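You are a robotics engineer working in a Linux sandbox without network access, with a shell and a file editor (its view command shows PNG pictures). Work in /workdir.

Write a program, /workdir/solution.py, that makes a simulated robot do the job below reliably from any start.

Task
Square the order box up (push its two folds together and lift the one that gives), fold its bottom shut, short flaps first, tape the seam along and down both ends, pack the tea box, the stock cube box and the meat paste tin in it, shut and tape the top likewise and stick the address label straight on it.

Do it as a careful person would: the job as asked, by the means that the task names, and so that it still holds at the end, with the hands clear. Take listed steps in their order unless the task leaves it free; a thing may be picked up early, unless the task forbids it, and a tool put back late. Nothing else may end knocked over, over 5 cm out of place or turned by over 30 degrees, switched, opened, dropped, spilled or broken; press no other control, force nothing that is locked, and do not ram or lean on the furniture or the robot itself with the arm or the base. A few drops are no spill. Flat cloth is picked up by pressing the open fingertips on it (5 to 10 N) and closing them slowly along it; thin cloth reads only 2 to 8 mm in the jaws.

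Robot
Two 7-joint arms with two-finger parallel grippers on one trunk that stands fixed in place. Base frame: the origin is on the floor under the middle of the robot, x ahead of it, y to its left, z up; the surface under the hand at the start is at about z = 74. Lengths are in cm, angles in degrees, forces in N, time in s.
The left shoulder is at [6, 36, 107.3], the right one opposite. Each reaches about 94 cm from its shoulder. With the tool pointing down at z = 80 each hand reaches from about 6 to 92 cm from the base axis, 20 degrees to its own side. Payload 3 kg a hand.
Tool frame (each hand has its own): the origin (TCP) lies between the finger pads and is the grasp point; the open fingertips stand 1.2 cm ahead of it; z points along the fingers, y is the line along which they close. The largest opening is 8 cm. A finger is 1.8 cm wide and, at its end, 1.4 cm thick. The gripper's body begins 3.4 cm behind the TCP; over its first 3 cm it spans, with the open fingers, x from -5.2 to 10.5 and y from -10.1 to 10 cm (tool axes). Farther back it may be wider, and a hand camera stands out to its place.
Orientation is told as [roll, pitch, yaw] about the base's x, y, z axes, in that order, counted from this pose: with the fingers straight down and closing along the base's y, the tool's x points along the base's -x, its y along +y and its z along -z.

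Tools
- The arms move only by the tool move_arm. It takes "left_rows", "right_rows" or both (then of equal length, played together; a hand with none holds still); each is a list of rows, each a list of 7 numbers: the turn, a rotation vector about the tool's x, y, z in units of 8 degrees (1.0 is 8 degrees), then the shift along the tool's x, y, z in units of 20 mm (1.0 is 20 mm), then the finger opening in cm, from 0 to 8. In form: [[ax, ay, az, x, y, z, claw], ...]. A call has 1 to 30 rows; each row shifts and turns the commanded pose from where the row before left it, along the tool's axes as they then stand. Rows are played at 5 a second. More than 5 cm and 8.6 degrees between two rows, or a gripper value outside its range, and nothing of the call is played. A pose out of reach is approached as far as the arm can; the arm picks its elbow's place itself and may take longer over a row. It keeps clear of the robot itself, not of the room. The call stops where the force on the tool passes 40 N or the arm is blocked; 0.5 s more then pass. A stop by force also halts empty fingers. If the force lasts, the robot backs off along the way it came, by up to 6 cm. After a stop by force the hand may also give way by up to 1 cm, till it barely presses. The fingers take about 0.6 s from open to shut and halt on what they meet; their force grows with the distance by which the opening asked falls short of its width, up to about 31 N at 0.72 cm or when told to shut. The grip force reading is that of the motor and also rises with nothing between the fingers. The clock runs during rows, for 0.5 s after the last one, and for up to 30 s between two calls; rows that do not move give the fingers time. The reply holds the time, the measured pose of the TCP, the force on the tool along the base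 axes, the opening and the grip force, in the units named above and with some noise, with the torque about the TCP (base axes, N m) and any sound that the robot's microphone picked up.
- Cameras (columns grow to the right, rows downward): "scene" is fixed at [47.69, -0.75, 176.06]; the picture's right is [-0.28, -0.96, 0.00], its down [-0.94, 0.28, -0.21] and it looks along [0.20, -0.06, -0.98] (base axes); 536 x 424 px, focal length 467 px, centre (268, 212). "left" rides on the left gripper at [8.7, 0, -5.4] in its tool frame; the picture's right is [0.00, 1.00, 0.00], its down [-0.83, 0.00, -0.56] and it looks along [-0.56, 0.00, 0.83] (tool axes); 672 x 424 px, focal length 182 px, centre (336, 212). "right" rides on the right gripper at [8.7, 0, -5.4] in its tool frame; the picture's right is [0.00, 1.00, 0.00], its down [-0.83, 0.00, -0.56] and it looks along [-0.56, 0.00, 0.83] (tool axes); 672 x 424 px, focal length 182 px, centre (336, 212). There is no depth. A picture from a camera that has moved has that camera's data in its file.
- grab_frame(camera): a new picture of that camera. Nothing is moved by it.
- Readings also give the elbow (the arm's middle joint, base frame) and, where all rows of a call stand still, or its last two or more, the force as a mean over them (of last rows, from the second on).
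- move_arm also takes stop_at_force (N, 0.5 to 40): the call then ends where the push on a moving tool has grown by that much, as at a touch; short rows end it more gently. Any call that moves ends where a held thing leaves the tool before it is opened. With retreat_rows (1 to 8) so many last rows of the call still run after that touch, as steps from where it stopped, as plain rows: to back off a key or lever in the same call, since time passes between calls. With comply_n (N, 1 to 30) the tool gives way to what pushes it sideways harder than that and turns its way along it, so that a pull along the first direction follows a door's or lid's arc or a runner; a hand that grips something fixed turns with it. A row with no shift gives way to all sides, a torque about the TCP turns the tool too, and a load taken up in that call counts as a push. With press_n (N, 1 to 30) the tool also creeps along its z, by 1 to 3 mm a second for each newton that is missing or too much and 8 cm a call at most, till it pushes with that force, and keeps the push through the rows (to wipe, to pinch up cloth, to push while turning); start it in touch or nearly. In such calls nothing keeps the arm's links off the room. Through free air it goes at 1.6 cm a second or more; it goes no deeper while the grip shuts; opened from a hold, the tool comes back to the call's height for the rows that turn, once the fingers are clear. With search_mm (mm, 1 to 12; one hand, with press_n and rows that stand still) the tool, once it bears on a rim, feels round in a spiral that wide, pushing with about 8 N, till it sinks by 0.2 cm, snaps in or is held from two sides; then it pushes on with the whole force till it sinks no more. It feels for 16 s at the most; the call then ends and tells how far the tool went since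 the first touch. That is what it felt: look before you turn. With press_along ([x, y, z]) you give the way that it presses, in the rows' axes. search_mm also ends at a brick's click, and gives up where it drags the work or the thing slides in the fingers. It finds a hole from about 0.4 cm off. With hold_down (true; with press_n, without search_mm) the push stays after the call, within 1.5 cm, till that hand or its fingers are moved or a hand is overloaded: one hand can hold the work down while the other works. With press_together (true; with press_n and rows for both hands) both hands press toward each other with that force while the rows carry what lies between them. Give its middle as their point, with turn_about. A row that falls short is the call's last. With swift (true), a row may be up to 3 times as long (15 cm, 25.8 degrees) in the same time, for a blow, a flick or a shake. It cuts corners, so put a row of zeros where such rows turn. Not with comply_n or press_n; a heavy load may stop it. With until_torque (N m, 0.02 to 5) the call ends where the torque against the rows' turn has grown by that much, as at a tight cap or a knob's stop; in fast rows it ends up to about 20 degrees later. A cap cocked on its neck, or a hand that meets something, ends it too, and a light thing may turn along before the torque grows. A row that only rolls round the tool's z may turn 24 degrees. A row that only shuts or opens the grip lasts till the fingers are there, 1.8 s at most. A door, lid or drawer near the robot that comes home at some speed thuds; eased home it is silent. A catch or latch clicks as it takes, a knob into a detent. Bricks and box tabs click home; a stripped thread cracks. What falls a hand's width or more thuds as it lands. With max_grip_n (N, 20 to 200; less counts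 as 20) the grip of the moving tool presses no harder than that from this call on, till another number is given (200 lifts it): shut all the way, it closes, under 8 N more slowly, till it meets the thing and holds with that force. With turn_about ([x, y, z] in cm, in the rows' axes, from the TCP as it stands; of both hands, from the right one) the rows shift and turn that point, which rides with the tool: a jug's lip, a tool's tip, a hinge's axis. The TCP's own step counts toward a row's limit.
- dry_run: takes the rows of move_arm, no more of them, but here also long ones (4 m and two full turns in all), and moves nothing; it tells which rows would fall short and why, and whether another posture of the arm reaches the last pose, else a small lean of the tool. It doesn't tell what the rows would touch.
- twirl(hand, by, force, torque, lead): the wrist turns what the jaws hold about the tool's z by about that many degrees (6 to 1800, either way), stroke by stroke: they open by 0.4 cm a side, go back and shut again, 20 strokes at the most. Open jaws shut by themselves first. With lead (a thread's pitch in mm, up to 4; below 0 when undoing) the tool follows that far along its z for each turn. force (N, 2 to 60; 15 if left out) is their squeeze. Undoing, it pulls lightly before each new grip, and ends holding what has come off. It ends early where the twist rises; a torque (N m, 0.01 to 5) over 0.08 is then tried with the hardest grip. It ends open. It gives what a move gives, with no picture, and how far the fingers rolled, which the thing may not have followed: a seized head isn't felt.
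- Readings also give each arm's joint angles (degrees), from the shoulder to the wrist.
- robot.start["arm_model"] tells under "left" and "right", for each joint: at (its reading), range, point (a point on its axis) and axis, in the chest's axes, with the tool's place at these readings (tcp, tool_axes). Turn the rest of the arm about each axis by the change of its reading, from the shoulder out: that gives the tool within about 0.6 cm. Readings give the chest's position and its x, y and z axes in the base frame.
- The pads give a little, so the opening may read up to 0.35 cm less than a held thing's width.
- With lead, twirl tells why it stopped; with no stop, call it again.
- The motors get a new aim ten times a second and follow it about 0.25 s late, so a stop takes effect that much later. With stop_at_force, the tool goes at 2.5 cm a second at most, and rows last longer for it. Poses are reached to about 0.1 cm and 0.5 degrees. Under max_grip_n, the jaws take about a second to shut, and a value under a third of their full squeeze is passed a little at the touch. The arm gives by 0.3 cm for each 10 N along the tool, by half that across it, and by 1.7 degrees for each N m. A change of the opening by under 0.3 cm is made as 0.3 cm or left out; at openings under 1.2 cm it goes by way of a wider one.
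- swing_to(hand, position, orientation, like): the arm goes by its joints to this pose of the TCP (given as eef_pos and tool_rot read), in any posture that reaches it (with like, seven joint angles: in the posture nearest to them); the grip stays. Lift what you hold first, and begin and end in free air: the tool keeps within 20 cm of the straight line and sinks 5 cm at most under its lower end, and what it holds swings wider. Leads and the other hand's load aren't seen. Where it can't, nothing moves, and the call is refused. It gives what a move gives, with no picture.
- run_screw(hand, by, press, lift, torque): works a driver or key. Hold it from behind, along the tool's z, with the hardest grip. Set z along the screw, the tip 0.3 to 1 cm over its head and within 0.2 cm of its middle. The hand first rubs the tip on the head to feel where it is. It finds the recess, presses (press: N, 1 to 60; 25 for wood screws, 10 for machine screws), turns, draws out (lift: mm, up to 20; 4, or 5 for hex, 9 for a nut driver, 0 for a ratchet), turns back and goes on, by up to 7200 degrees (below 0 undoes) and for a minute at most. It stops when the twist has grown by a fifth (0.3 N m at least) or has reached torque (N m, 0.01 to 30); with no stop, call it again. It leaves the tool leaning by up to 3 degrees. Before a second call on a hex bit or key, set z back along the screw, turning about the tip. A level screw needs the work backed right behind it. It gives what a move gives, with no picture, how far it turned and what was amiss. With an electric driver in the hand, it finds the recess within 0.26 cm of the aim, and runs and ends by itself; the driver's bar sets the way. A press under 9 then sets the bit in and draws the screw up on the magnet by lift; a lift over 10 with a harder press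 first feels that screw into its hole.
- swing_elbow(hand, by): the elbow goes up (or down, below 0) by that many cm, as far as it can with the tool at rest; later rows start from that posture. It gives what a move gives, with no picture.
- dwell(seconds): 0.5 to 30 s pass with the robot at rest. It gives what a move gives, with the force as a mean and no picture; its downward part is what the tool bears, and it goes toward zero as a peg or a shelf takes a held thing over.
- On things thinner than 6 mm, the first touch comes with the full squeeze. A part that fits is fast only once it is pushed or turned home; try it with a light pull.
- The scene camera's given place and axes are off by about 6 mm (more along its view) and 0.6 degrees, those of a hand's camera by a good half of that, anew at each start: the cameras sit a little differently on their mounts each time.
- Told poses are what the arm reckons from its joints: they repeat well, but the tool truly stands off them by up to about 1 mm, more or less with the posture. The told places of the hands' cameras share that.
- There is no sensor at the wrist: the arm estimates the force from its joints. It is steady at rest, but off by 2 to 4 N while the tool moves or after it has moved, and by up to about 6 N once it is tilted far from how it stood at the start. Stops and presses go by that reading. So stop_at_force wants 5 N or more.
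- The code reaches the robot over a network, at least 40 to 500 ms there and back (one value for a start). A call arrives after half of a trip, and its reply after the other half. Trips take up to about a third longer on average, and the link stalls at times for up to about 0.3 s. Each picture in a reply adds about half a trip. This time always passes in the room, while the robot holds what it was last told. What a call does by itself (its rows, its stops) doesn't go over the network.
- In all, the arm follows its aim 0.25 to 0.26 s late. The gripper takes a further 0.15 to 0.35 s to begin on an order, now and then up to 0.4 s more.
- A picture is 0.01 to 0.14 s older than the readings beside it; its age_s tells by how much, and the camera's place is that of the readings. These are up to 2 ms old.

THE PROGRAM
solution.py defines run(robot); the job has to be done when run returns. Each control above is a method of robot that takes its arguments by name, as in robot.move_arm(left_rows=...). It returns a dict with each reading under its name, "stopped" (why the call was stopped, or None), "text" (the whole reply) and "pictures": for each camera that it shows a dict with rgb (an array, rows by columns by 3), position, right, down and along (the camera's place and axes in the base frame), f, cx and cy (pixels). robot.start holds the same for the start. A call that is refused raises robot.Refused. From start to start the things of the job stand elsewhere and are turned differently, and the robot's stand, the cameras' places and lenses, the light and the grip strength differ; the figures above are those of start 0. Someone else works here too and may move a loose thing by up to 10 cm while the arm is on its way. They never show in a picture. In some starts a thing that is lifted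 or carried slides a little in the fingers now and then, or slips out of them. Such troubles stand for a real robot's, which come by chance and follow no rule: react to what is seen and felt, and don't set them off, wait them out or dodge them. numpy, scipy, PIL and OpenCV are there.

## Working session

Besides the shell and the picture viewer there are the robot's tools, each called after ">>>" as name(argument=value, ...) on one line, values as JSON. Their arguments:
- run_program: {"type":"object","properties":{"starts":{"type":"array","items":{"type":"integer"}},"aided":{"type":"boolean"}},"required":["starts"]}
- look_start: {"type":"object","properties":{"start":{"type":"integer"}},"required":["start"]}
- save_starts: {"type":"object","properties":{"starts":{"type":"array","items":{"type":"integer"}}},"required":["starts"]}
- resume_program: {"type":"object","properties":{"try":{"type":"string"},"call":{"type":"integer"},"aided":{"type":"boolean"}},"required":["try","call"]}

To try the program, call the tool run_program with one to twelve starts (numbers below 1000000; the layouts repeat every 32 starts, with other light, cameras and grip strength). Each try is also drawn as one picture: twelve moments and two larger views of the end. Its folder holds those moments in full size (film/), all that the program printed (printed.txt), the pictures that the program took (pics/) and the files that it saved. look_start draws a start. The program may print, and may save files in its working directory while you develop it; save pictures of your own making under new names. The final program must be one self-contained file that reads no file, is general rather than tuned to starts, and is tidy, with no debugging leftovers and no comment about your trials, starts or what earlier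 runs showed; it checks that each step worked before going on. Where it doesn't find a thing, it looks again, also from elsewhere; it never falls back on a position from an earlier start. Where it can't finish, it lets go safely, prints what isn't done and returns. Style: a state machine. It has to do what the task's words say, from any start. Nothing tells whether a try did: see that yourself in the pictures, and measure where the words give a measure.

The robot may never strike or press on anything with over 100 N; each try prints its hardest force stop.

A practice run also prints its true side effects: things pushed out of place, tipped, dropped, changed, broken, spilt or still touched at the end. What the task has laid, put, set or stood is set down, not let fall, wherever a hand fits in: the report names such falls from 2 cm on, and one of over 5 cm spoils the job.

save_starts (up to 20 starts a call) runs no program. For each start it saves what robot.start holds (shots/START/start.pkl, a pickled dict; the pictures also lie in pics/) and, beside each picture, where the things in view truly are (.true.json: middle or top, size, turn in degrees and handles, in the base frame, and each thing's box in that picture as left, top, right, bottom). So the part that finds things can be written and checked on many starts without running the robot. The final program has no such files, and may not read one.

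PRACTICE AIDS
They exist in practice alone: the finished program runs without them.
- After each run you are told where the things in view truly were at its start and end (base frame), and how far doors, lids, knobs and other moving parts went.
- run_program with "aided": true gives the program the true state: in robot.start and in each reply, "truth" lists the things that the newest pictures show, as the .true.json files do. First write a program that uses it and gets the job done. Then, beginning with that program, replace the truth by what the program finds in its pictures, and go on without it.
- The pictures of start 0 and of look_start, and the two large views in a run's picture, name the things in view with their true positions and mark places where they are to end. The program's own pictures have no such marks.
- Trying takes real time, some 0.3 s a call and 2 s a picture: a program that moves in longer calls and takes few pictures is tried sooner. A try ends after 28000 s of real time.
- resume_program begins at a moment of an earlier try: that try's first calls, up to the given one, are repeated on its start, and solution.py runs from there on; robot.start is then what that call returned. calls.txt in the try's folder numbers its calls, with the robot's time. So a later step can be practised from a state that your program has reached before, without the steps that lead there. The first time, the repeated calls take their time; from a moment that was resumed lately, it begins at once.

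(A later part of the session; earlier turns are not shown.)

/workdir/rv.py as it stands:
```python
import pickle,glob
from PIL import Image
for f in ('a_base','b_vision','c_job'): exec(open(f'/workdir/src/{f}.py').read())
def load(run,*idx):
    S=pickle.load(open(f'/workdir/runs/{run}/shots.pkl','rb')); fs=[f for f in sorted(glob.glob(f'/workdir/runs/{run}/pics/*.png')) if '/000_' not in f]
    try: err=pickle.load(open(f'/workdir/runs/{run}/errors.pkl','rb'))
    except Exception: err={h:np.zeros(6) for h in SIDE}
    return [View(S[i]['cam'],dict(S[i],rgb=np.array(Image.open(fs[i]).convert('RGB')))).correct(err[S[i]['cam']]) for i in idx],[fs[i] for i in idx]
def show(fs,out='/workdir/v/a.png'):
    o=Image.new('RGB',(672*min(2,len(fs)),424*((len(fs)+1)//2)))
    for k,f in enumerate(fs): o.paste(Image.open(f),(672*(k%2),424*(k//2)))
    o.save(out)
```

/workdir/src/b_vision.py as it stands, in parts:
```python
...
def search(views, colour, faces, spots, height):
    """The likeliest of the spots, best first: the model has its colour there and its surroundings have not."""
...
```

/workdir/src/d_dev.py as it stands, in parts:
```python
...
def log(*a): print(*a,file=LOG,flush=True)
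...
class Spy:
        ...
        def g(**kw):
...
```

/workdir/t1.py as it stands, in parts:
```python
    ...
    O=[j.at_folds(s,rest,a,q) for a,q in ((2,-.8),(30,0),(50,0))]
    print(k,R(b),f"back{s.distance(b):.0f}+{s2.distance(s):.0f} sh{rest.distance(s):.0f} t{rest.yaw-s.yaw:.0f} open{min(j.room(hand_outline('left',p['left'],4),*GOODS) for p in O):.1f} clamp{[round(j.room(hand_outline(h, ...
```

View /workdir/v/a.png

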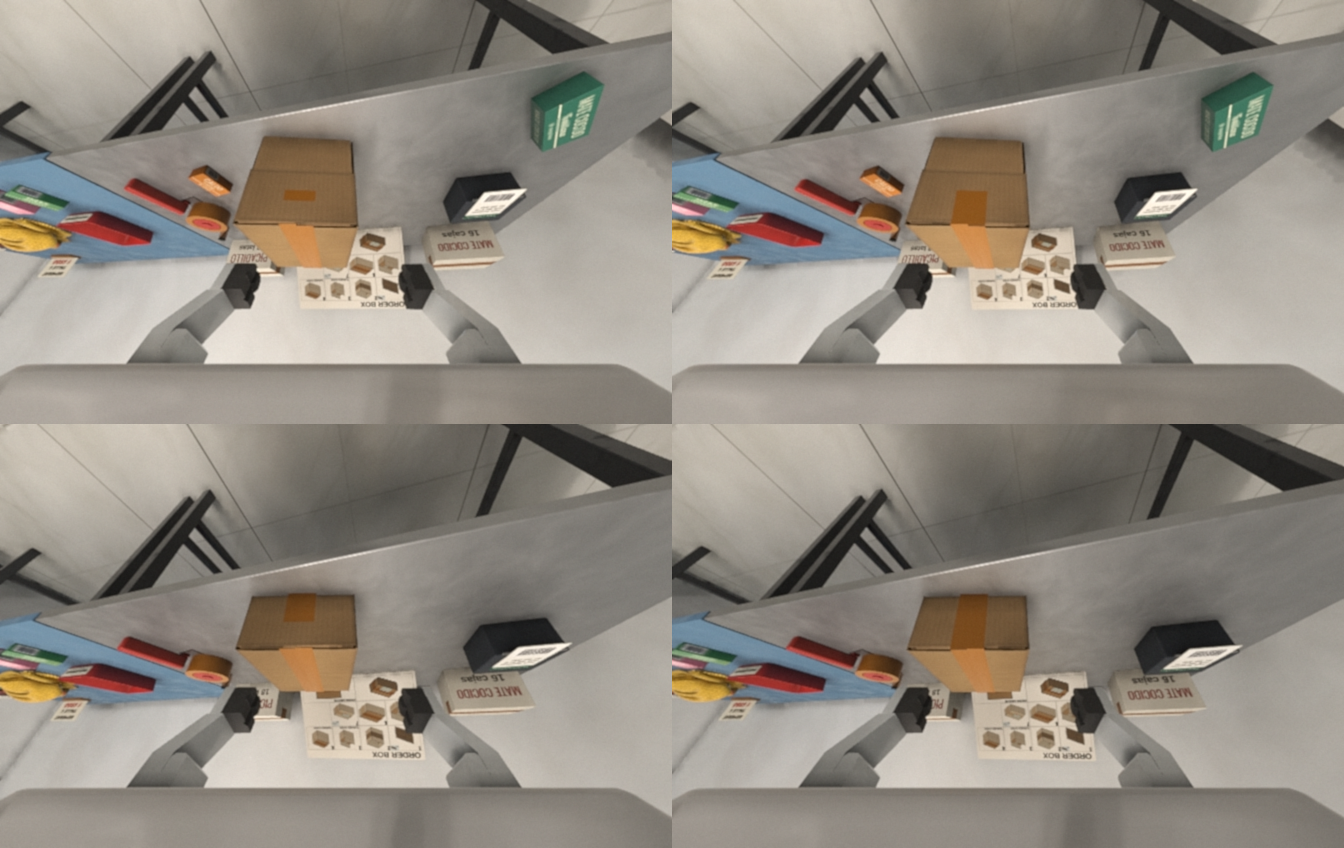

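```bash
cd /workdir; cat > nw.py <<'E'
import re,glob,sys
import numpy as np
for d in sorted(sum([glob.glob(f'runs/{r}_start*') for r in sys.argv[1:]],[])):
    L=[l for l in open(d+'/log.txt').read().split('\n')]
    R=[]
    for l in L:
        m=re.match(r'(\d+) t\d+ r\[(.*?)\] F\[(.*?)\] w([\d.]+)( g(\d+))?(.*)',l)
        if m: R.append((int(m[1]),np.array(eval(m[2])),eval(m[3]),float(m[4]),m[6],re.findall(r'heard: ([a-z, ]*)',m[7])))
    for i in range(3,len(R)-4):
        if 4.5<R[i][1][2]-R[i+1][1][2]<5.8 and R[i][4] and abs(R[i][1][2]-R[i-1][1][2])<0.3 and R[i][1][0]<42:
            a,b,c=R[i-1:i+2]
            cut=next((k for k in range(2,8) if 'snap' in str(R[i+k][5])),None)
            print(d[5:],a[0],'g',a[4],'top' if a[1][2]<20 else 'bot',f"x {a[1][0]:.1f} +{b[1][0]-a[1][0]:.1f} +{c[1][0]-b[1][0]:.1f}  Fx {R[i-2][2][0]} {a[2][0]} {b[2][0]} {c[2][0]}",b[5],c[5],'cut',cut)
E
python nw.py 085 088
```

```text
085_start34 144 g 35 bot x 32.3 +0.5 +0.4  Fx 1 2 -4 -6 ['rip'] ['rip'] cut 3
085_start34 361 g 35 top x 32.5 +0.2 +0.5  Fx 4 2 -6 -4 ['rip'] ['rip, snap, rip'] cut 3
085_start41 180 g 28 bot x 32.8 +0.2 +0.2  Fx -3 -4 -6 -9 [] ['rip'] cut 3
085_start41 380 g 28 top x 32.4 +0.2 +0.3  Fx -4 -3 -4 -9 [] ['rip, snap, rip'] cut 3
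085_start43 154 g 21 bot x 32.2 +0.5 +0.5  Fx 2 2 -5 -4 ['rip'] ['rip'] cut 7
085_start43 360 g 21 top x 32.1 +0.4 +0.4  Fx 2 2 -4 -4 ['rip'] ['rip, snap, rip'] cut 7
085_start50 145 g 23 bot x 32.1 +0.1 +0.3  Fx 0 0 -5 -7 ['rip'] ['rip'] cut 3
085_start50 370 g 23 top x 30.6 +0.2 +0.5  Fx 0 -1 -6 -7 ['rip'] ['rip, snap, rip'] cut 7
085_start50 430 g 22 top x 31.3 +0.1 +0.3  Fx 0 0 -6 -4 ['rip'] ['rip, snap, rip'] cut 7
085_start50 494 g 23 top x 31.3 +0.1 +0.4  Fx -1 0 -6 -6 ['rip'] ['rip, snap, rip'] cut 7
085_start50 557 g 22 top x 31.2 +0.2 +0.4  Fx -1 1 -6 -7 ['rip'] ['rip, snap, rip'] cut 7
085_start50 620 g 23 top x 31.4 +0.1 +0.2  Fx -1 -1 -7 -7 ['rip'] ['rip, snap, rip'] cut 7
085_start52 148 g 42 bot x 33.3 +0.3 +0.3  Fx -2 -1 -4 -8 ['rip'] ['rip'] cut 3
085_start52 353 g 42 top x 32.3 +0.2 +0.2  Fx -3 -2 -6 -8 ['rip'] ['rip, snap, rip'] cut 3
085_start53 153 g 22 bot x 32.0 +0.2 +0.4  Fx -1 -1 -5 -8 ['rip'] ['rip'] cut 3
085_start53 382 g 21 top x 32.0 +0.2 +0.4  Fx -1 -1 -5 -6 ['rip'] ['rip, snap, rip'] cut 7
085_start54 142 g 42 bot x 32.8 +0.3 +0.4  Fx 1 1 -6 -6 ['rip'] ['rip'] cut 3
085_start54 357 g 42 top x 32.8 +0.0 +0.5  Fx 1 -1 -5 -7 [] ['rip, snap, rip'] cut 3
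085_start56 142 g 30 bot x 33.0 +0.4 +0.3  Fx 1 2 -4 -6 ['rip'] ['rip'] cut 3
085_start56 332 g 30 top x 32.5 +0.2 +0.4  Fx 1 1 -6 -6 ['rip'] ['rip, snap, rip'] cut 3
085_start58 140 g 22 bot x 32.3 +0.4 +0.4  Fx 4 2 -4 -6 ['rip'] ['rip'] cut 4
085_start58 358 g 22 top x 32.1 +0.2 +0.4  Fx 2 1 -6 -6 [] ['rip, snap, rip'] cut 7
085_start59 143 g 32 bot x 32.8 +0.4 +0.4  Fx 4 3 -3 -4 [] ['rip'] cut 3
085_start59 357 g 32 top x 32.5 +0.1 +0.3  Fx 3 0 -6 -6 [] ['rip, snap, rip'] cut 3
085_start60 153 g 21 bot x 32.7 +0.1 +0.3  Fx -4 -3 -6 -9 [] ['rip'] cut 7
085_start60 358 g 21 top x 31.9 +0.1 +0.3  Fx -4 -3 -6 -8 [] ['rip, snap, rip'] cut 7
088_start33 151 g 37 bot x 33.0 +0.4 +0.4  Fx -2 -1 -6 -6 ['rip'] ['rip'] cut 3
088_start33 450 g 37 top x 33.0 +0.2 +0.2  Fx 0 1 -6 -7 ['rip'] ['rip, snap, rip'] cut 3
088_start37 147 g 36 bot x 32.5 +0.6 +0.4  Fx -1 0 -5 -7 ['rip'] ['rip'] cut 3
088_start37 369 g 35 top x 32.8 +0.2 +0.3  Fx -1 0 -6 -9 ['rip'] ['rip, snap, rip'] cut 3
088_start40 164 g 25 bot x 34.6 +0.6 +0.5  Fx 3 4 -3 -1 [] ['rip'] cut 3
088_start40 411 g 25 top x 32.8 +0.6 +0.2  Fx 4 4 -5 -3 ['rip'] ['rip, snap, rip'] cut 7
088_start41 155 g 28 bot x 32.9 +0.2 +0.4  Fx -4 -2 -4 -10 [] ['rip'] cut 3
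088_start41 375 g 28 top x 32.4 +0.1 +0.2  Fx -4 -2 -6 -13 ['rip'] ['rip, snap, rip'] cut 3
088_start42 152 g 26 bot x 32.7 +0.2 +0.4  Fx 0 1 -6 -5 ['rip'] ['rip'] cut 3
088_start42 392 g 26 top x 32.1 +0.0 +0.4  Fx -2 -3 -5 -9 [] ['rip, snap, rip'] cut 7
088_start45 203 g 33 bot x 32.3 +0.2 +0.4  Fx 1 0 -6 -7 ['rip'] ['rip'] cut 3
088_start45 395 g 33 top x 32.3 +0.1 +0.3  Fx 0 -1 -6 -8 [] ['rip, snap, rip'] cut 3
088_start48 162 g 21 bot x 32.1 +0.2 +0.4  Fx -1 -1 -6 -7 ['rip'] ['rip'] cut 7
088_start48 385 g 21 top x 32.0 +0.1 +0.4  Fx -2 -3 -7 -7 ['rip'] ['rip, snap, rip'] cut 7
088_start51 154 g 44 bot x 33.4 +0.6 +0.2  Fx 1 1 -4 -5 ['rip'] ['rip'] cut 3
088_start51 377 g 44 top x 32.9 +0.1 +0.5  Fx -1 0 -6 -6 ['rip'] ['rip, snap, rip'] cut 3
088_start55 154 g 29 bot x 35.8 +0.1 +0.2  Fx -2 -4 -4 -9 [] ['rip'] cut 3
088_start55 452 g 29 top x 35.6 +0.1 +0.3  Fx -4 -5 -6 -10 [] ['rip, snap, rip'] cut 3
088_start61 159 g 28 bot x 32.2 +0.4 +0.5  Fx 0 1 -5 -5 ['rip'] ['rip'] cut 3
088_start61 382 g 28 top x 32.5 +0.3 +0.2  Fx 2 2 -6 -6 ['rip'] ['rip, snap, rip'] cut 3
088_start62 145 g 30 bot x 32.1 +0.9 +0.4  Fx 4 7 -2 -3 ['rip'] ['rip'] cut 3
088_start62 389 g 29 top x 32.6 +0.5 +0.4  Fx 5 1 -2 -3 ['rip'] ['rip, snap, rip'] cut 3
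088_start63 150 g 25 bot x 31.8 +0.0 +0.4  Fx -6 -5 -5 -12 [] ['snap, rip'] cut 3
088_start63 210 g 25 bot x 32.1 +0.0 +0.1  Fx -6 -6 -6 -12 [] ['rip'] cut 3
088_start63 452 g 25 top x 32.2 +-0.2 +0.2  Fx -8 -7 -7 -12 [] ['snap, rip '] cut 4
088_start63 516 g 25 top x 32.4 +-0.1 +0.2  Fx -6 -6 -7 -13 [] ['rip, snap, rip '] cut 3
```

```bash
cd /workdir; sed -n 94,150p runs/088_start45/log.txt | cut -c1-190 | grep -v "things"; echo ...; sed -n 410,436p runs/088_start45/log.txt | cut -c1-190 | grep -v "things"
```

```text
== tape call 104 t180
105 t183 l[48.9,19.0,39.0] F[1,0,-1] w8.01 r[49.0,-25.0,39.0] F[0,0,0] w8.01  
   THING p38 tape gun [68.9,-42.4,9.9] [0.98,0.95] err[-0.1,0.0,-0.1] ([71.9, -40.1, 76.9], 10.0, 0)
108 t184 l[49.1,19.0,39.0] F[0,1,-2] w8.01 r[49.0,-25.0,39.0] F[0,0,0] w8.01  
   BOX p40 long flaps ajar -> long flaps ajar[61.8,-2.8,-11.2] [0.49,0.95][0.32,0.7][0.68,0.37] err[0.3,0.2,0.1] bbf45 fbf45 lbf91 lw88 rbf93 ([59.5, -11.4, 87.6], -11.0, 90)
111 t190 r[62.8,-43.4,24.9] F[2,2,-1] w8.01  
   THING p42 tape gun [69.1,-42.5,9.6] [0.99] err[0.0,-0.0,-0.4] ([71.9, -40.1, 76.9], 10.0, 0)
113 t192 r[67.2,-42.9,14.9] F[-1,2,-1] w8.01  
   THING p43 tape gun [69.0,-42.5,10.0] [0.96] err[0.0,-0.0,0.0] ([71.9, -40.1, 76.9], 10.0, 0)
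115 t193 r[69.0,-42.5,8.9] F[0,2,0] w5.01  
116 t196 r[69.0,-42.5,2.8] F[-2,1,0] w5.01  
117 t198 r[69.0,-42.5,2.8] F[-1,1,1] w2.19 g33  
118 t200 r[69.0,-42.5,17.1] F[0,1,-1] w0.00 g23 q[-10,26,4,108,-3,47,-14] stopped in row 7 (right hand): the held thing left the tool; the commanded pose is now the measured one heard: thud
119 t201 r[69.0,-42.5,17.1] F[0,1,-1] w4.95  
120 t203 r[69.0,-42.5,23.9] F[0,1,-1] w4.95  
SETBACK the tape gun slipped from the jaws
121 t204 l[49.1,19.0,39.0] F[0,1,-2] w8.01  
122 t205 r[69.1,-42.5,23.9] F[1,1,-1] w6.45  
123 t206 l[49.1,19.0,39.0] F[0,1,-2] w8.01 r[69.1,-42.5,33.8] F[0,3,-1] w6.45  
== tape call 123 t206
124 t208 l[48.9,19.2,39.0] F[2,-1,-2] w8.01 r[48.9,-24.8,39.0] F[0,0,-1] w7.95  
   THING p44 tape gun [66.7,-44.7,42.7,1.0] [0.79,0.16][0.91,0.63] err[1.1,0.6,-4.3] ([69.9, -44.8, 76.7], 47.0, 176)
127 t210 l[49.0,19.2,39.0] F[2,-1,-2] w8.01 r[49.1,-24.9,39.0] F[0,0,-1] w7.95  
   BOX p46 long flaps ajar -> long flaps ajar[61.8,-2.8,-11.2] [0.5,0.94][0.61,0.4][0.67,0.39] err[0.3,0.2,0.2] bbf45 fbf45 lbf91 lw88 rbf93 ([59.5, -11.4, 87.6], -11.0, 90)
130 t221 r[62.0,-48.9,25.0] F[0,2,-1] w7.95  
   THING p48 tape gun [57.9,-53.8,225.9,1.0] [0.66] err[-11.4,0.3,-0.1] ([69.5, -44.6, 76.7], 46.0, 176)
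132 t223 r[59.3,-52.5,14.9] F[0,3,-1] w7.95  
   THING p49 tape gun [66.4,-45.0,405.8,1.0] [0.77] err[0.9,0.2,-0.2] ([69.5, -44.6, 76.7], 46.0, 176)
134 t225 r[59.6,-52.3,14.5] F[-1,1,-1] w4.95  
   SHORT right by 9.5 q [-90, 87, 91, 118, -87, 90, -209] elbow [14.0,-68.0,109.0] right hand would fall short: row 1 (row 1: joint 7 at its end (1 is at the shoulder); short by 9.4 cm and 1
SETBACK an arm did not reach its place
136 t226 l[49.0,19.2,39.0] F[0,-1,-2] w8.01  
137 t228 r[59.6,-52.3,14.5] F[-1,1,-1] w6.45  
138 t229 l[49.0,19.2,39.0] F[0,-1,-3] w8.01 r[59.5,-52.4,33.9] F[-1,2,-2] w6.45  
== tape call 138 t229
139 t230 l[49.0,19.2,39.0] F[1,0,-3] w8.01 r[59.4,-51.9,33.9] F[-1,1,0] w7.95  
   SHORT right by 29.5 q [-78, 96, 121, 109, -86, 121, -209] elbow [20.0,-66.0,108.0] right hand would fall short: row 1 (row 1: joint 2, 7 at its end (1 is at the shoulder); short by 29.3 c
141 swing right [7, -31, 8, 146, -2, 45, 16]
   THING p50 tape gun [57.2,-52.9,-132.0,1.0] [0.67,0.16][1.0,0.49] err[-11.2,0.8,2.0] ([69.2, -44.3, 76.7], 46.0, 175)
144 t238 l[49.0,19.2,39.0] F[0,0,-2] w8.01 r[49.0,-24.8,39.0] F[1,1,-1] w7.95  
   BOX p52 long flaps ajar -> long flaps ajar[61.8,-2.9,-11.0] [0.52,0.94][0.29,0.69][0.67,0.36] err[0.3,0.1,0.4] bbf45 fbf45 lbf91 lw88 rbf93 ([59.5, -11.4, 87.6], -11.0, 90)
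147 t243 r[60.8,-48.9,24.8] F[0,0,-1] w7.95  
   THING p54 tape gun [65.3,-45.2,44.9,1.0] [0.92] err[0.0,-0.0,-0.1] ([68.8, -44.1, 76.8], 45.0, 174)
149 t245 r[64.0,-46.5,14.9] F[-1,1,0] w7.95  
   THING p55 tape gun [65.5,-45.3,45.0,1.0] [0.87] err[0.1,-0.1,0.0] ([68.8, -44.2, 76.7], 45.0, 176)
151 t246 r[63.7,-47.0,8.8] F[0,1,1] w4.95  
152 t250 r[63.7,-47.0,2.8] F[0,2,1] w4.95  
153 t251 r[63.7,-47.0,2.9] F[0,1,1] w2.19 g33  
154 t254 r[63.2,-46.2,20.8] F[2,1,-5] w2.19 g33  
155 t259 r[60.4,-31.1,28.9] F[0,-2,-7] w2.19 g33  
156 t264 l[68.7,32.2,24.7] F[-1,1,1] w0.96  
157 t266 r[60.5,-31.0,47.9] F[1,0,-7] w2.19 g33  
158 t271 r[65.5,15.8,35.9] F[0,-2,-6] w2.19 g33  
159 t272 l[67.3,25.4,24.5] F[1,5,-2] w0.96  
...
== label call 417 t761
418 t763 l[49.0,13.9,38.9] F[-2,1,-1] w8.01 r[48.9,-30.1,39.0] F[0,0,0] w8.01  
   BOX p102 shut -> shut[62.1,-8.1,-12.9] [0.9,0.74] err[0.2,-0.1,-1.3] bbf90 btf90 fbf90 ftf90 lbf90 ltf96 lw88 rbf90 rtf90 ([60.5, -16.5, 79.2], 168.0, 90)
421 t764 l[49.0,13.9,39.0] F[-1,1,-1] w8.01 r[49.0,-30.1,39.0] F[0,1,0] w8.01  
   LABEL p104 [74.7,37.9,0.2] [1.0,1.0] err[0.2,-0.1,0.2] ([74.5, 38.0, 81.5], -90.0, 0)
424 t768 l[65.0,38.0,19.9] F[1,0,-1] w5.01  
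   LABEL p106 [74.4,37.8,-0.4] [1.0] err[-0.1,-0.2,-0.4] ([74.5, 38.0, 81.5], -90.0, 0)
426 t773 l[69.7,37.9,8.7] F[-1,0,0] w5.01  
427 t775 l[70.4,37.8,10.2] F[-1,1,-1] w5.01  
428 t777 l[70.3,37.8,10.2] F[-1,2,-1] w2.61  
429 t778 l[70.5,37.8,10.5] F[3,1,2] w0.03 g33  
430 t780 l[70.2,37.9,13.6] F[-1,2,0] w0.03 g33  
431 t783 l[66.1,37.9,24.3] F[0,0,0] w0.03 g33  
432 t786 l[62.0,-3.7,22.4] F[0,4,0] w0.03 g33  
433 t792 l[60.0,-3.2,14.0] F[1,0,6] w0.03 g33  
434 t794 l[60.0,-3.2,14.0] F[0,-1,0] w2.52  
435 t796 l[57.9,-2.8,17.4] F[0,0,-2] w2.52  
436 t797 l[57.8,-2.7,18.5] F[-1,0,0] w2.52  
   SHORT left by 6.6 q [65, 43, -36, 84, -164, -33, 109] elbow [21.0,14.0,126.0] left hand would fall short: row 1 (row 1: joint 5, 6 at its end (1 is at the shoulder); short by 6.5 cm and 0
== smooth_label call 437 t797
438 t799 l[57.3,-1.8,19.6] F[-1,0,0] w8.01 r[49.0,-30.2,39.0] F[-1,0,-2] w8.01  
   SHORT left by 26.3 q [67, 41, -38, 86, -163, -33, 112] elbow [21.0,14.0,127.0] left hand would fall short: row 1 (row 1: joint 5, 6 at its end (1 is at the shoulder); short by 25.2 cm and
440 swing left [6, -24, 22, 139, -1, 46, 28]
   BOX p107 shut -> shut[61.8,-7.8,-11.5] [0.78,0.77] err[0.2,0.0,-1.1] bbf90 btf90 fbf90 ftf90 lbf90 ltf96 lw88 rbf90 rtf90 ([60.3, -16.4, 79.2], 169.0, 90)
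   LABEL p109 [63.6,-3.9,-11.9] [1.0,1.0] err[0.0,-0.1,0.1] ([63.6, -3.8, 84.5], -102.0, 0)
```

```bash
cd /workdir; sed -n 340,393p runs/088_start33/log.txt | cut -c1-170 | grep -v "things"; echo ...; sed -n 392,412p runs/088_start42/log.txt | cut -c1-190 | grep -v "things"
```

```text
348 t615 r[78.5,-26.6,25.9] F[1,-4,-8] w2.21 g37  
349 t616 r[81.7,-11.9,26.2] F[2,-4,2] w2.64 g38  
350 t617 r[81.8,-12.0,26.1] F[-1,-5,7] w2.67 g37  
351 t619 l[57.5,-2.4,39.6] F[-3,2,0] w7.99  
   SLIP p93 None [0.26] true [-9.1,-0.0,-0.7] -4.3
353 t621 l[54.5,-5.8,22.0] F[-1,1,1] w7.99  
354 t624 l[54.4,-5.9,12.1] F[-1,-2,9] w7.92  
355 t625 l[54.4,-6.0,11.8] F[1,-4,10] w7.89  
356 t626 l[54.4,-5.9,11.5] F[0,-3,9] w7.92  
357 t626 l[54.4,-5.9,11.5] F[-1,0,15] w7.92  
358 t627 l[54.4,-5.9,11.5] F[-1,0,17] w7.92  
359 t628 l[54.4,-5.9,11.5] F[-1,1,22] w7.89  
360 t630 r[78.5,-11.0,22.6] F[4,-2,15] w3.63 g37 L[-1,1,21]  
361 t633 r[75.9,-10.7,24.0] F[0,-2,-1] w3.37 g37 L[-1,1,21]  
362 t635 r[78.4,-11.2,24.2] F[-1,-2,-1] w3.33 g37 L[-2,1,21]  
363 t637 r[78.6,-10.8,23.3] F[6,4,26] w2.90 g37 L[-1,0,21]  
364 t641 r[75.9,-10.6,24.0] F[-1,-3,-5] w2.67 g37 L[-1,1,21]  
365 t643 r[78.3,-11.2,24.4] F[0,-3,0] w2.64 g37 L[-1,1,21]  
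366 t645 r[78.6,-10.9,23.6] F[0,1,30] w2.21 g37 L[0,0,20]  
367 t650 r[76.0,-10.8,24.2] F[2,-4,-2] w2.24 g37 L[-2,1,21]  
368 t652 r[78.4,-11.2,24.6] F[0,-3,-4] w2.21 g37 L[-3,2,22]  
369 t655 r[77.5,-26.4,28.0] F[0,-3,-9] w2.21 g37 L[-2,2,21]  
370 t660 r[68.6,-40.3,24.9] F[0,-2,0] w0.00 g27 q[-41,40,31,86,32,88,28] L[-2,0,7] stopped in row 17 (right hand): the held thing left the tool; the commanded pose is now
371 t664 r[81.0,-47.1,4.4] F[-1,-1,0] w0.00 g26 L[-1,-1,5]  
372 t665 r[81.0,-47.0,2.7] F[-1,-1,1] w0.00 g26 L[-1,1,6]  
373 t667 r[81.0,-47.0,2.7] F[0,-1,0] w5.02 L[-1,0,6]  
374 t668 r[81.0,-47.0,24.0] F[0,-1,1] w5.02 L[-2,1,6]  
SETBACK the tape did not take on the far end
375 t670 l[54.4,-6.0,11.6] F[-1,1,6] w7.99  
376 t671 r[81.0,-47.0,24.0] F[-1,0,2] w6.53  
377 t672 l[54.5,-5.9,25.5] F[-1,2,0] w7.99 r[81.0,-47.0,25.6] F[0,-1,0] w6.53  
== tape call 377 t672
378 t676 l[49.0,14.4,38.9] F[-2,0,1] w7.99 r[49.0,-29.7,38.9] F[0,-1,-1] w7.99  
   THING p94 tape gun None [0.41,0.34][0.24,0.34]  ([64.4, -39.9, 76.9], -67.0, 0)
381 t679 l[55.9,26.3,38.2] F[0,0,0] w7.99 r[55.8,-41.5,38.1] F[-1,-2,-1] w7.99  
   THING p96 tape gun None [0.66,0.32][0.16,0.28]  ([64.4, -39.9, 76.9], -67.0, 0)
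384 t683 l[44.2,9.5,44.0] F[-1,0,0] w7.99 r[44.1,-24.7,43.9] F[-1,-2,-1] w7.99  
   THING p98 tape gun None [0.37,0.36][0.29,0.33]  ([64.4, -39.9, 76.9], -67.0, 0)
387 t685 l[48.9,14.5,38.9] F[-1,0,1] w7.99 r[49.0,-29.6,39.1] F[-1,-2,-1] w7.99  
   THING p100 tape gun [61.6,-37.7,-67.0] [0.91,0.96][0.72,0.61] err[0.1,-0.1,-0.0] ([64.4, -39.9, 76.9], -67.0, 0)
390 t691 l[48.9,14.3,39.1] F[0,0,0] w7.99 r[49.0,-29.6,39.0] F[0,0,0] w7.99  
   BOX p102 long flaps ajar -> long flaps ajar[61.6,0.6,4.2] [0.71,0.89][0.5,0.34][0.53,0.63] err[0.2,0.1,0.2] bbf90 btf44 fbf90 ftf45 lbf90 ltf93 lw88 rbf90 rtf90 ([62.4
393 t694 l[53.2,-0.0,21.9] F[0,2,1] w7.99  
394 t697 l[53.2,-0.1,12.2] F[0,1,14] w7.89  
395 t698 l[53.2,-0.1,12.0] F[0,-1,15] w7.85  
396 t698 l[53.2,-0.1,11.8] F[0,-1,15] w7.85  
397 t699 l[53.2,-0.1,11.8] F[-1,0,19] w7.85  
398 t700 l[53.2,-0.1,11.8] F[-1,1,22] w7.85  
399 t703 l[54.4,-5.7,11.8] F[0,12,22] w7.89  
SETBACK the box had to be slid back to its place
400 t704 l[54.4,-5.7,11.8] F[-1,12,23] w7.89  
401 t705 r[48.9,-29.6,39.0] F[0,-2,-2] w7.99 L[-1,12,23]  
402 t706 l[54.3,-5.9,24.8] F[0,1,0] w7.99 r[49.0,-29.6,39.0] F[0,-1,0] w7.99  
...
401 t778 r[63.7,-50.8,22.2] F[0,1,-6] w2.20 g26 L[0,0,22]  
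402 t780 r[63.9,-52.2,21.5] F[3,1,-3] w2.20 g26 L[0,0,23]  
403 t783 r[63.9,-52.3,4.7] F[1,1,-3] w2.20 g26 L[1,0,24]  
404 t785 r[63.9,-52.2,3.0] F[1,2,-4] w2.20 g26 L[1,-1,23]  
405 t786 r[63.9,-52.3,3.0] F[0,0,0] w5.00 L[1,-1,23]  
406 t788 r[64.0,-52.3,24.0] F[0,0,-1] w5.00 L[1,0,21]  
407 t789 l[65.7,-0.2,21.7] F[1,2,2] w6.00  
== inspect_tape call 407 t789
408 t792 l[48.9,14.5,39.1] F[0,0,3] w8.00 r[48.8,-29.6,38.9] F[0,1,0] w8.00  
410 t794 l[49.0,14.5,39.1] F[0,0,2] w8.00  
411 t795 r[48.8,-29.6,38.9] F[0,1,1] w8.00  
412 t796 l[49.0,14.5,39.1] F[0,0,2] w8.00 r[48.8,-29.6,38.9] F[0,1,1] w8.00  
== inspect_tape call 412 t796
413 t796 l[49.0,14.5,39.0] F[1,0,3] w8.00 r[49.0,-29.5,39.0] F[0,0,-1] w8.00  
414 swing left [6, -24, 21, 139, -1, 46, 28]
   BOX p94 shut -> shut[62.0,-7.7,-13.5] [0.83,0.69][0.73,0.57] err[0.2,-0.0,-1.7] bbf90 btf90 fbf90 ftf90 lbf90 ltf100 lw89 rbf90 rtf90 ([60.3, -16.2, 79.2], 168.0, 90)
419 t805 l[38.4,3.1,20.6] F[-1,-1,2] w8.00  
421 t807 l[38.4,3.2,27.6] F[2,0,1] w8.00  
   TAPE p96 True
== label call 421 t807
```

```bash
cd /workdir; sed -n 212,243p runs/088_start61/log.txt | cut -c1-170 | grep -v "things"; echo ...; sed -n 262,312p runs/088_start63/log.txt | cut -c1-190 | grep -v "things"; grep -h "SLIP p" runs/08[58]*/log.txt | sed 's/np.float64//' | awk '{print $3,$4,$5}' | tr '\n' ' '
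```

```text
== pack call 221 t404
222 t408 l[49.0,11.6,39.0] F[0,1,0] w7.99 r[49.1,-32.5,38.9] F[1,0,2] w7.97  
   BOX p60 open -> open[62.2,-10.5,13.3] [0.73,0.9] err[0.2,0.1,0.6] bbf90 fbf90 lbf90 lw88 rbf90 ([64.2, -19.0, 79.2], -167.0, 90)
225 t410 l[48.9,11.5,39.0] F[0,1,0] w7.99 r[49.0,-32.4,39.0] F[1,0,2] w7.97  
   THING p62 meat paste tin [65.3,-34.1,-0.0] [0.0,1.0] err[-0.1,0.1,-0.0] ([65.4, -34.1, 75.9], 1.0, 0)
228 t413 r[64.7,-34.6,23.4] F[0,0,1] w7.97  
229 swing right [-13, 9, 13, 127, 15, 33, -51]
230 t415 r[64.8,-34.4,14.4] F[0,0,1] w7.97  
   THING p64 meat paste tin [65.3,-34.2,-0.1] [1.0] err[-0.1,-0.1,-0.1] ([65.4, -34.1, 75.9], 1.0, 0)
232 t416 r[64.7,-34.7,7.3] F[0,1,2] w7.97  
233 t418 r[64.7,-34.7,3.3] F[0,0,1] w7.97  
234 t422 r[64.7,-34.7,3.2] F[0,0,0] w0.00 g21  
SETBACK the jaws missed the meat paste tin
235 t423 l[49.0,11.5,39.0] F[0,0,0] w7.99  
236 t424 r[64.7,-34.7,3.2] F[0,0,1] w1.49  
237 t426 l[49.0,11.4,39.0] F[0,1,-1] w7.99 r[64.6,-34.7,25.5] F[0,0,0] w1.49  
== pack call 237 t426
238 t428 l[49.0,11.6,39.0] F[0,0,0] w7.99 r[49.0,-32.5,39.0] F[-1,-1,0] w7.97  
   BOX p65 open -> open[62.1,-10.5,13.2] [0.74,0.91] err[0.1,0.1,0.4] bbf90 fbf90 lbf90 lw88 rbf90 ([64.2, -19.0, 79.2], -167.0, 90)
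241 t430 l[48.9,11.5,39.0] F[1,0,-1] w7.99 r[49.0,-32.4,39.1] F[-1,0,0] w7.97  
   THING p67 meat paste tin [58.5,-27.7,0.0] [0.0,1.0] err[-0.0,-0.0,0.0] ([58.5, -27.7, 75.9], -5.0, 0)
244 t434 r[58.8,-28.3,23.3] F[0,0,2] w7.97  
245 swing right [-6, 8, 10, 123, 16, 57, -125]
246 t436 r[58.8,-28.3,14.2] F[0,0,0] w7.97  
   THING p69 meat paste tin [58.7,-27.9,0.2] [1.0] err[0.2,-0.2,0.2] ([58.5, -27.7, 75.9], -5.0, 0)
248 t437 r[59.1,-28.6,7.4] F[1,2,2] w7.97  
249 t440 r[59.1,-28.6,3.3] F[0,1,-1] w7.97  
250 t442 r[59.2,-28.6,3.3] F[0,2,0] w5.33 g19  
251 t443 r[59.1,-28.6,11.3] F[0,0,0] w5.33 g19  
252 t446 r[62.0,-5.8,25.0] F[1,0,1] w5.33 g19  
...
== pack call 272 t495
273 t499 l[49.0,14.6,39.0] F[0,2,0] w8.01 r[49.0,-29.4,39.1] F[0,1,-2] w8.01  hardest press of base, trunk or arm so far: 32 N
   BOX p66 open -> open[62.5,-7.7,15.2] [0.7,0.95] err[0.1,-0.1,0.4] bbf90 fbf90 lbf90 lw88 rbf90 ([64.9, -16.0, 79.2], -165.0, 90)
276 t501 l[48.9,14.2,39.0] F[-1,1,0] w8.01 r[49.0,-29.6,39.0] F[0,1,-2] w8.01  hardest press of base, trunk or arm so far: 32 N
   THING p68 meat paste tin [75.9,-28.7,-0.0] [0.0,1.0] err[-0.1,0.2,-0.0] ([76.1, -28.7, 75.9], 79.0, 0)
279 t504 r[75.4,-29.1,23.3] F[-1,0,-3] w8.01  hardest press of base, trunk or arm so far: 32 N
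280 swing right [17, 26, -15, 101, 24, 42, -52]
281 t506 r[75.4,-29.0,14.3] F[0,0,-1] w8.01  hardest press of base, trunk or arm so far: 32 N
   THING p70 meat paste tin [75.9,-29.0,0.1] [0.95] err[-0.3,0.1,0.1] ([76.1, -28.7, 75.9], 79.0, 0)
283 t508 r[75.4,-29.5,7.3] F[0,0,-1] w8.01  hardest press of base, trunk or arm so far: 32 N
284 t510 r[75.4,-29.4,3.3] F[-1,0,-1] w8.01  hardest press of base, trunk or arm so far: 32 N
285 t513 r[75.4,-29.5,3.3] F[-1,0,0] w0.09  hardest press of base, trunk or arm so far: 32 N
SETBACK the jaws missed the meat paste tin
286 t514 l[49.0,14.2,39.0] F[0,0,0] w8.01  hardest press of base, trunk or arm so far: 32 N
287 t515 r[75.4,-29.5,3.3] F[-1,0,-1] w1.58  hardest press of base, trunk or arm so far: 32 N
288 t517 l[49.0,14.2,39.0] F[-1,-1,0] w8.01 r[75.4,-29.5,25.6] F[-1,0,-2] w1.58  hardest press of base, trunk or arm so far: 32 N
== pack call 288 t517
289 t519 l[48.9,14.4,39.0] F[0,2,-1] w8.01 r[49.2,-29.7,39.0] F[0,1,0] w8.01  hardest press of base, trunk or arm so far: 32 N
   BOX p71 open -> open[62.5,-7.8,15.2] [0.73,0.96] err[0.1,-0.1,0.4] bbf90 fbf90 lbf90 lw88 rbf90 ([64.9, -16.0, 79.2], -165.0, 90)
292 t522 l[49.0,14.2,39.0] F[1,2,0] w8.01 r[48.9,-29.8,39.0] F[0,1,0] w8.01  hardest press of base, trunk or arm so far: 32 N
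   THING p73 meat paste tin [84.5,-26.9,-0.0] [0.0,1.0] err[-0.0,0.1,-0.0] ([84.6, -26.9, 75.9], 79.0, 0)
295 t525 r[83.8,-27.3,23.2] F[-1,1,0] w8.01  hardest press of base, trunk or arm so far: 32 N
296 swing right [7, 42, -3, 75, 14, 51, -43]
297 t527 r[83.9,-27.4,14.2] F[-1,0,-2] w8.01  hardest press of base, trunk or arm so far: 32 N
   THING p75 meat paste tin [84.4,-27.1,0.0] [0.9] err[-0.2,0.2,0.0] ([84.6, -26.9, 75.9], 79.0, 0)
299 t528 r[83.8,-27.5,7.3] F[0,0,-2] w8.01  hardest press of base, trunk or arm so far: 32 N
300 t531 r[83.9,-27.5,3.3] F[-1,1,0] w8.01  hardest press of base, trunk or arm so far: 32 N
301 t533 r[83.9,-27.5,3.3] F[-1,1,0] w5.35 g20  hardest press of base, trunk or arm so far: 32 N
302 t534 r[83.9,-27.5,11.4] F[-2,1,-2] w4.55 q[7,51,-2,77,17,39,-46] stopped in row 4 (right hand): the held thing left the tool; the commanded pose is now the measured one hardest press of 
SETBACK the meat paste tin slipped from the jaws
303 t535 l[49.0,14.2,39.0] F[-1,2,-2] w8.01  hardest press of base, trunk or arm so far: 32 N
304 t536 r[83.9,-27.5,11.4] F[-1,0,-2] w2.20  hardest press of base, trunk or arm so far: 32 N
305 t538 l[49.0,14.2,39.0] F[0,2,-1] w8.01 r[83.8,-27.5,25.7] F[-2,0,-1] w2.20  hardest press of base, trunk or arm so far: 32 N
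== pack call 305 t538
306 t541 l[49.0,14.2,39.0] F[-2,1,0] w8.01 r[49.1,-29.7,38.9] F[-1,1,-1] w7.94  hardest press of base, trunk or arm so far: 32 N
   BOX p76 open -> open[62.5,-7.7,15.2] [0.71,0.95] err[0.1,-0.0,0.4] bbf90 fbf90 lbf90 lw88 rbf90 ([64.9, -16.0, 79.2], -165.0, 90)
309 t544 l[49.1,14.3,39.0] F[-1,0,-1] w8.01 r[48.9,-29.8,39.0] F[0,1,-2] w7.94  hardest press of base, trunk or arm so far: 32 N
   THING p78 meat paste tin [84.4,-27.0,0.0] [0.0,1.0] err[-0.0,0.3,0.0] ([84.7, -27.0, 75.9], 82.0, 0)
312 t547 r[83.9,-27.6,23.3] F[0,1,-2] w7.94  hardest press of base, trunk or arm so far: 32 N
313 swing right [2, 42, 3, 76, 9, 50, -40]
314 t549 r[84.0,-27.4,14.3] F[-2,0,-1] w7.94  hardest press of base, trunk or arm so far: 32 N
   THING p80 meat paste tin [84.5,-27.2,-0.0] [0.95] err[-0.2,0.2,-0.0] ([84.7, -27.0, 75.9], 82.0, 0)
316 t550 r[83.8,-27.6,7.3] F[-1,0,-1] w7.94  hardest press of base, trunk or arm so far: 32 N
317 t553 r[83.8,-27.6,3.3] F[-2,1,0] w7.94  hardest press of base, trunk or arm so far: 32 N
318 t554 r[83.8,-27.6,3.3] F[-2,1,0] w5.32 g20  hardest press of base, trunk or arm so far: 32 N
319 t556 r[83.8,-27.6,11.3] F[0,1,-3] w5.32 g20  hardest press of base, trunk or arm so far: 32 N
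320 t560 r[62.3,-3.2,25.1] F[0,1,-1] w5.32 g20  hardest press of base, trunk or arm so far: 32 N
321 t566 r[62.4,-3.1,10.2] F[-1,0,-1] w5.32 g20  hardest press of base, trunk or arm so far: 32 N
('[-0.2,0.0,0.0]', (0.3)) [0.8] ('[-0.2,0.0,0.0]', (0.3)) [0.79] ('[-0.3,0.0,0.1]', (0.5)) [0.8] ('[-0.3,0.0,0.1]', (0.1)) [0.8] ('[-0.3,0.0,0.3]', (19.2)) [0.81] ('[-0.4,0.0,0.2]', (0.2)) [0.78] ('[-0.4,0.0,0.4]', (19.5)) [0.77] ('[-0.6,0.0,0.3]', (1.9)) [0.77] ('[-0.2,0.0,0.0]', (0.8)) [0.79] ('[-0.3,0.0,-0.1]', (0.3)) [0.77] ('[-0.3,0.0,-0.1]', (0.2)) [0.79] ('[-0.4,0.0,0.0]', (0.7)) [0.82] ('[-0.3,0.0,-0.0]', (0.3)) [0.77] ('[-0.3,0.0,-0.1]', (-0.1)) [0.8] ('[-0.2,0.0,0.1]', (0.2)) [0.77] ('[-0.3,0.0,-0.0]', (-0.3)) [0.78] ('[-0.2,0.0,0.2]', (19.4)) [0.8] ('[-0.4,0.0,0.2]', (1.7)) [0.75] ('[-0.2,0.0,0.1]', (19.0)) [0.8] ('[-0.4,0.0,0.0]', (0.2)) [0.8] ('[-0.2,0.0,-0.2]', (0.6)) [0.75] ('[-0.2,0.0,-0.0]', (0.5)) [0.76] ('[-0.1,0.0,-0.1]', (0.4)) [0.82] ('[-0.2,0.0,0.1]', (0.6)) [0.78] ('[-0.1,0.0,0.1]', (0.6)) [0.76] ('[-0.2,0.0,0.1]', (1.2)) [0.8] ('[-0.1,0.0,0.1]', (0.1)) [0.81] ('[-0.2,0.0,0.3]', (0.5)) [0.78] ('[-0.2,0.0,0.1]', (14.7)) [0.8] ('[-0.3,0.0,0.0]', (-0.7)) [0.8] ('[-0.2,0.0,0.2]', (19.8)) [0.8] ('[-0.4,0.0,0.1]', (-0.3)) [0.72] ('[-0.5,0.0,-0.1]', (0.0)) [0.78] None [0.26] true ('[-0.3,0.0,0.0]', (0.6)) [0.78] ('[-0.1,0.0,-0.2]', (-0.3)) [0.76] ('[-0.0,0.0,0.0]', (0.6)) [0.8] ('[-0.4,0.0,0.4]', (19.0)) [0.78] ('[-0.6,0.0,0.2]', (2.3)) [0.79] ('[-0.1,0.0,0.4]', (19.9)) [0.75] ('[-0.3,0.0,0.2]', (2.2)) [0.79] ('[-0.1,0.0,0.1]', (0.9)) [0.79] ('[-0.2,0.0,0.1]', (0.9)) [0.79] ('[-0.2,0.0,0.0]', (0.1)) [0.81] ('[-0.3,0.0,0.2]', (18.9)) [0.79] ('[-0.4,0.0,0.3]', (1.8)) [0.76] ('[0.0,0.0,-0.8]', (1.8)) [0.78] ('[-0.1,0.0,-0.2]', (0.3)) [0.78] ('[0.2,0.0,0.4]', (20.0))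 [0.82] ('[-0.1,0.0,0.1]', (-0.4)) [0.74] ('[0.2,0.0,0.3]', (19.3)) [0.81] ('[0.0,0.0,0.2]', (-0.0)) [0.78] ('[-0.4,0.0,-0.1]', (0.4)) [0.82] ('[-0.3,0.0,-0.1]', (0.1)) [0.8] ('[0.0,0.0,-0.2]', (0.1)) [0.71] ('[-0.0,0.0,-0.2]', (0.3)) [0.78] ('[-0.0,0.0,-0.2]', (0.4)) [0.77] ('[0.0,0.0,0.0]', (1.3)) [0.78] ('[0.0,0.0,0.0]', (-0.0)) [0.8] ('[0.1,0.0,0.1]', (0.4)) [0.81] ('[-0.1,0.0,0.1]', (0.2)) [0.77] ('[-0.2,0.0,0.2]', (0.5)) [0.81] ('[-0.2,0.0,-0.0]', (0.3)) [0.78] ('[-0.2,0.0,-0.1]', (0.4)) [0.8] ('[-0.3,0.0,0.1]', (1.0)) [0.8] ('[-0.2,0.0,0.0]', (0.6)) [0.79] 
```

```bash
cd /workdir; python - <<'E'
from rv import *
v,fs=load('088_start45',45,48,49,51)
show(fs)
E
sed -n 22,45p runs/088_start61/log.txt | cut -c1-170 | grep -v things
```

```text
== square call 36 t27
37 t28 l[49.0,11.5,39.0] F[1,1,0] w7.99 r[49.0,-32.5,39.0] F[0,1,2] w7.99  
   BOX p24 flat -> flat[71.7,-10.5,-0.6] [0.95,0.95][0.15,0.35] err[0.1,0.2,-0.6] lw2 ([71.6, -2.2, 74.2], -90.0, 0)
40 t33 r[71.8,-10.5,21.9] F[0,0,1] w7.99  
41 t35 r[71.7,-10.5,4.0] F[0,0,2] w7.99  
42 t37 r[71.6,-10.6,2.6] F[-1,0,1] w7.99 TOUCH 
43 t43 r[55.9,-10.4,2.6] F[3,0,7] w7.99  
44 t45 r[55.8,-10.6,23.7] F[-1,0,0] w7.99  
== square call 44 t45
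45 t47 l[49.0,11.5,39.0] F[1,0,0] w7.99 r[49.0,-32.4,39.1] F[0,0,1] w7.99  
   BOX p26 flat -> flat[57.2,-10.2,-2.5] [0.82,0.94][0.43,0.48] err[-0.0,0.3,0.5] lw2 ([57.7, -2.0, 74.2], -93.0, 0)
48 t50 r[57.3,-10.3,21.7] F[0,0,1] w7.99  
49 t52 r[57.2,-10.2,3.9] F[-1,0,0] w7.99  
50 t54 r[57.3,-10.3,2.6] F[-2,0,1] w7.99 TOUCH 
51 t56 r[55.4,-10.1,2.6] F[2,0,7] w7.99  
52 t57 r[55.3,-10.3,23.7] F[0,0,1] w7.99  
== square call 52 t57
53 t59 l[49.0,11.8,39.0] F[0,0,-1] w7.99 r[49.1,-32.2,38.9] F[1,0,0] w7.99  
   BOX p28 flat -> flat[55.7,-10.1,-3.0] [0.79,0.93][0.04,0.4] err[-0.1,0.3,0.0] lw2 ([56.2, -1.9, 74.2], -93.0, 0)
56 t64 l[56.7,9.3,16.7] F[0,1,1] w4.01 r[54.6,-29.6,17.0] F[-1,0,1] w4.01  
   BOX p30 flat -> flat[55.8,-10.7,-3.5] [0.84,0.45] err[0.0,-0.3,-0.5] lw2 ([56.2, -1.9, 74.2], -93.0, 0)
```

View /workdir/v/a.png

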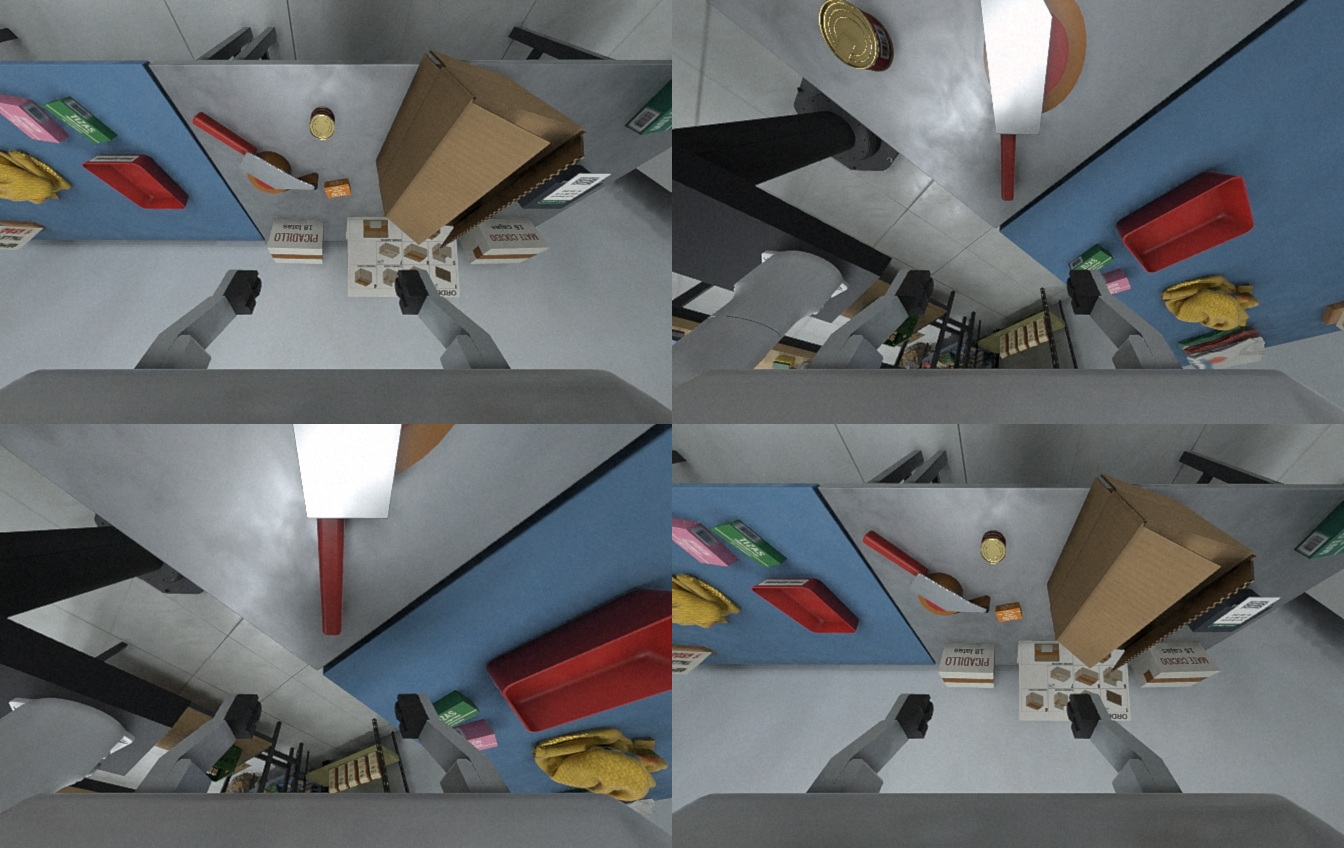

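```bash
cd /workdir; python - <<'E'
import glob,re
n=0;runs=0
for d in sorted(glob.glob('runs/0[6-8]*_start*')):
    try: L=open(d+'/log.txt').read().split('\n')
    except: continue
    if not L[0].startswith('== calibrate'): continue
    runs+=1
    for i,l in enumerate(L):
        if 'left the tool' in l and not l.startswith('SETBACK') or (l.startswith('SETBACK') and 'slipped' in l and not any('left the tool' in x for x in L[max(0,i-9):i])):
            st=[x for x in L[:i] if x.startswith('==')][-1].split()[1]
            nx=next((x for x in L[i:] if 'THING' in x or 'LABEL' in x),'')
            pos=re.search(r'[lr]\[.*?\]',l)
            m=re.search(r'(THING|LABEL) p\d+ ([a-z ]*)',nx); t=re.search(r'\(\[.*',nx)
            print(d[5:],st,pos and pos[0],'->',m and m[2],'None' if 'None [' in nx else '',t and t[0])
print(runs)
E
```

```text
064_start3 pack r[66.8,-25.3,25.9] -> stock cube box   ([67.2, -27.4, 75.4], 43.0, 0)
067_start1 pack l[71.3,11.4,25.6] -> tea box   ([72.1, 14.3, 76.0], -177.0, 0)
067_start3 pack r[68.7,-34.9,25.2] -> stock cube box   ([67.5, -36.6, 75.4], 3.0, 0)
067_start7 tape r[70.5,-59.5,18.3] -> tape gun  None ([69.9, -63.4, 76.7], 52.0, 176)
075_start42 tape r[64.1,-52.0,14.3] -> tape gun   ([63.9, -48.5, 76.9], 20.0, 0)
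075_start46 tape r[67.0,-50.9,12.3] -> stock cube box   ([80.0, -21.9, 75.4], 24.0, 0)
075_start46 tape r[67.1,-50.8,11.5] ->   ([78.6, 35.0, 81.5], -98.0, 0)
075_start55 tape r[65.0,-65.9,16.4] -> stock cube box   ([73.0, -46.0, 75.4], -81.0, 0)
075_start63 tape r[63.7,-47.4,18.2] -> tape gun   ([64.5, -53.2, 76.9], 35.0, 0)
085_start50 pack r[72.5,-26.5,25.7] -> stock cube box   ([71.1, -28.0, 75.4], -6.0, 0)
085_start53 tape r[63.1,-41.2,25.9] ->   ([74.5, 33.0, 81.5], -90.0, 0)
085_start59 tape r[74.2,-58.8,10.3] -> tape gun   ([76.9, -56.4, 76.9], 14.0, 0)
088_start33 pack r[76.1,-22.9,25.4] -> stock cube box   ([77.3, -25.7, 75.4], -74.0, 0)
088_start33 tape r[68.6,-40.3,24.9] -> tape gun  None ([64.4, -39.9, 76.9], -67.0, 0)
088_start45 tape r[69.0,-42.5,17.1] -> tape gun   ([69.9, -44.8, 76.7], 47.0, 176)
088_start62 pack r[50.6,-36.5,11.2] -> meat paste tin   ([50.3, -39.0, 75.9], -93.0, 0)
088_start62 pack l[52.7,31.0,25.1] -> tea box   ([53.7, 33.0, 76.0], 24.0, 0)
088_start63 pack r[83.9,-27.5,11.4] -> meat paste tin   ([84.7, -27.0, 75.9], 82.0, 0)
46
```

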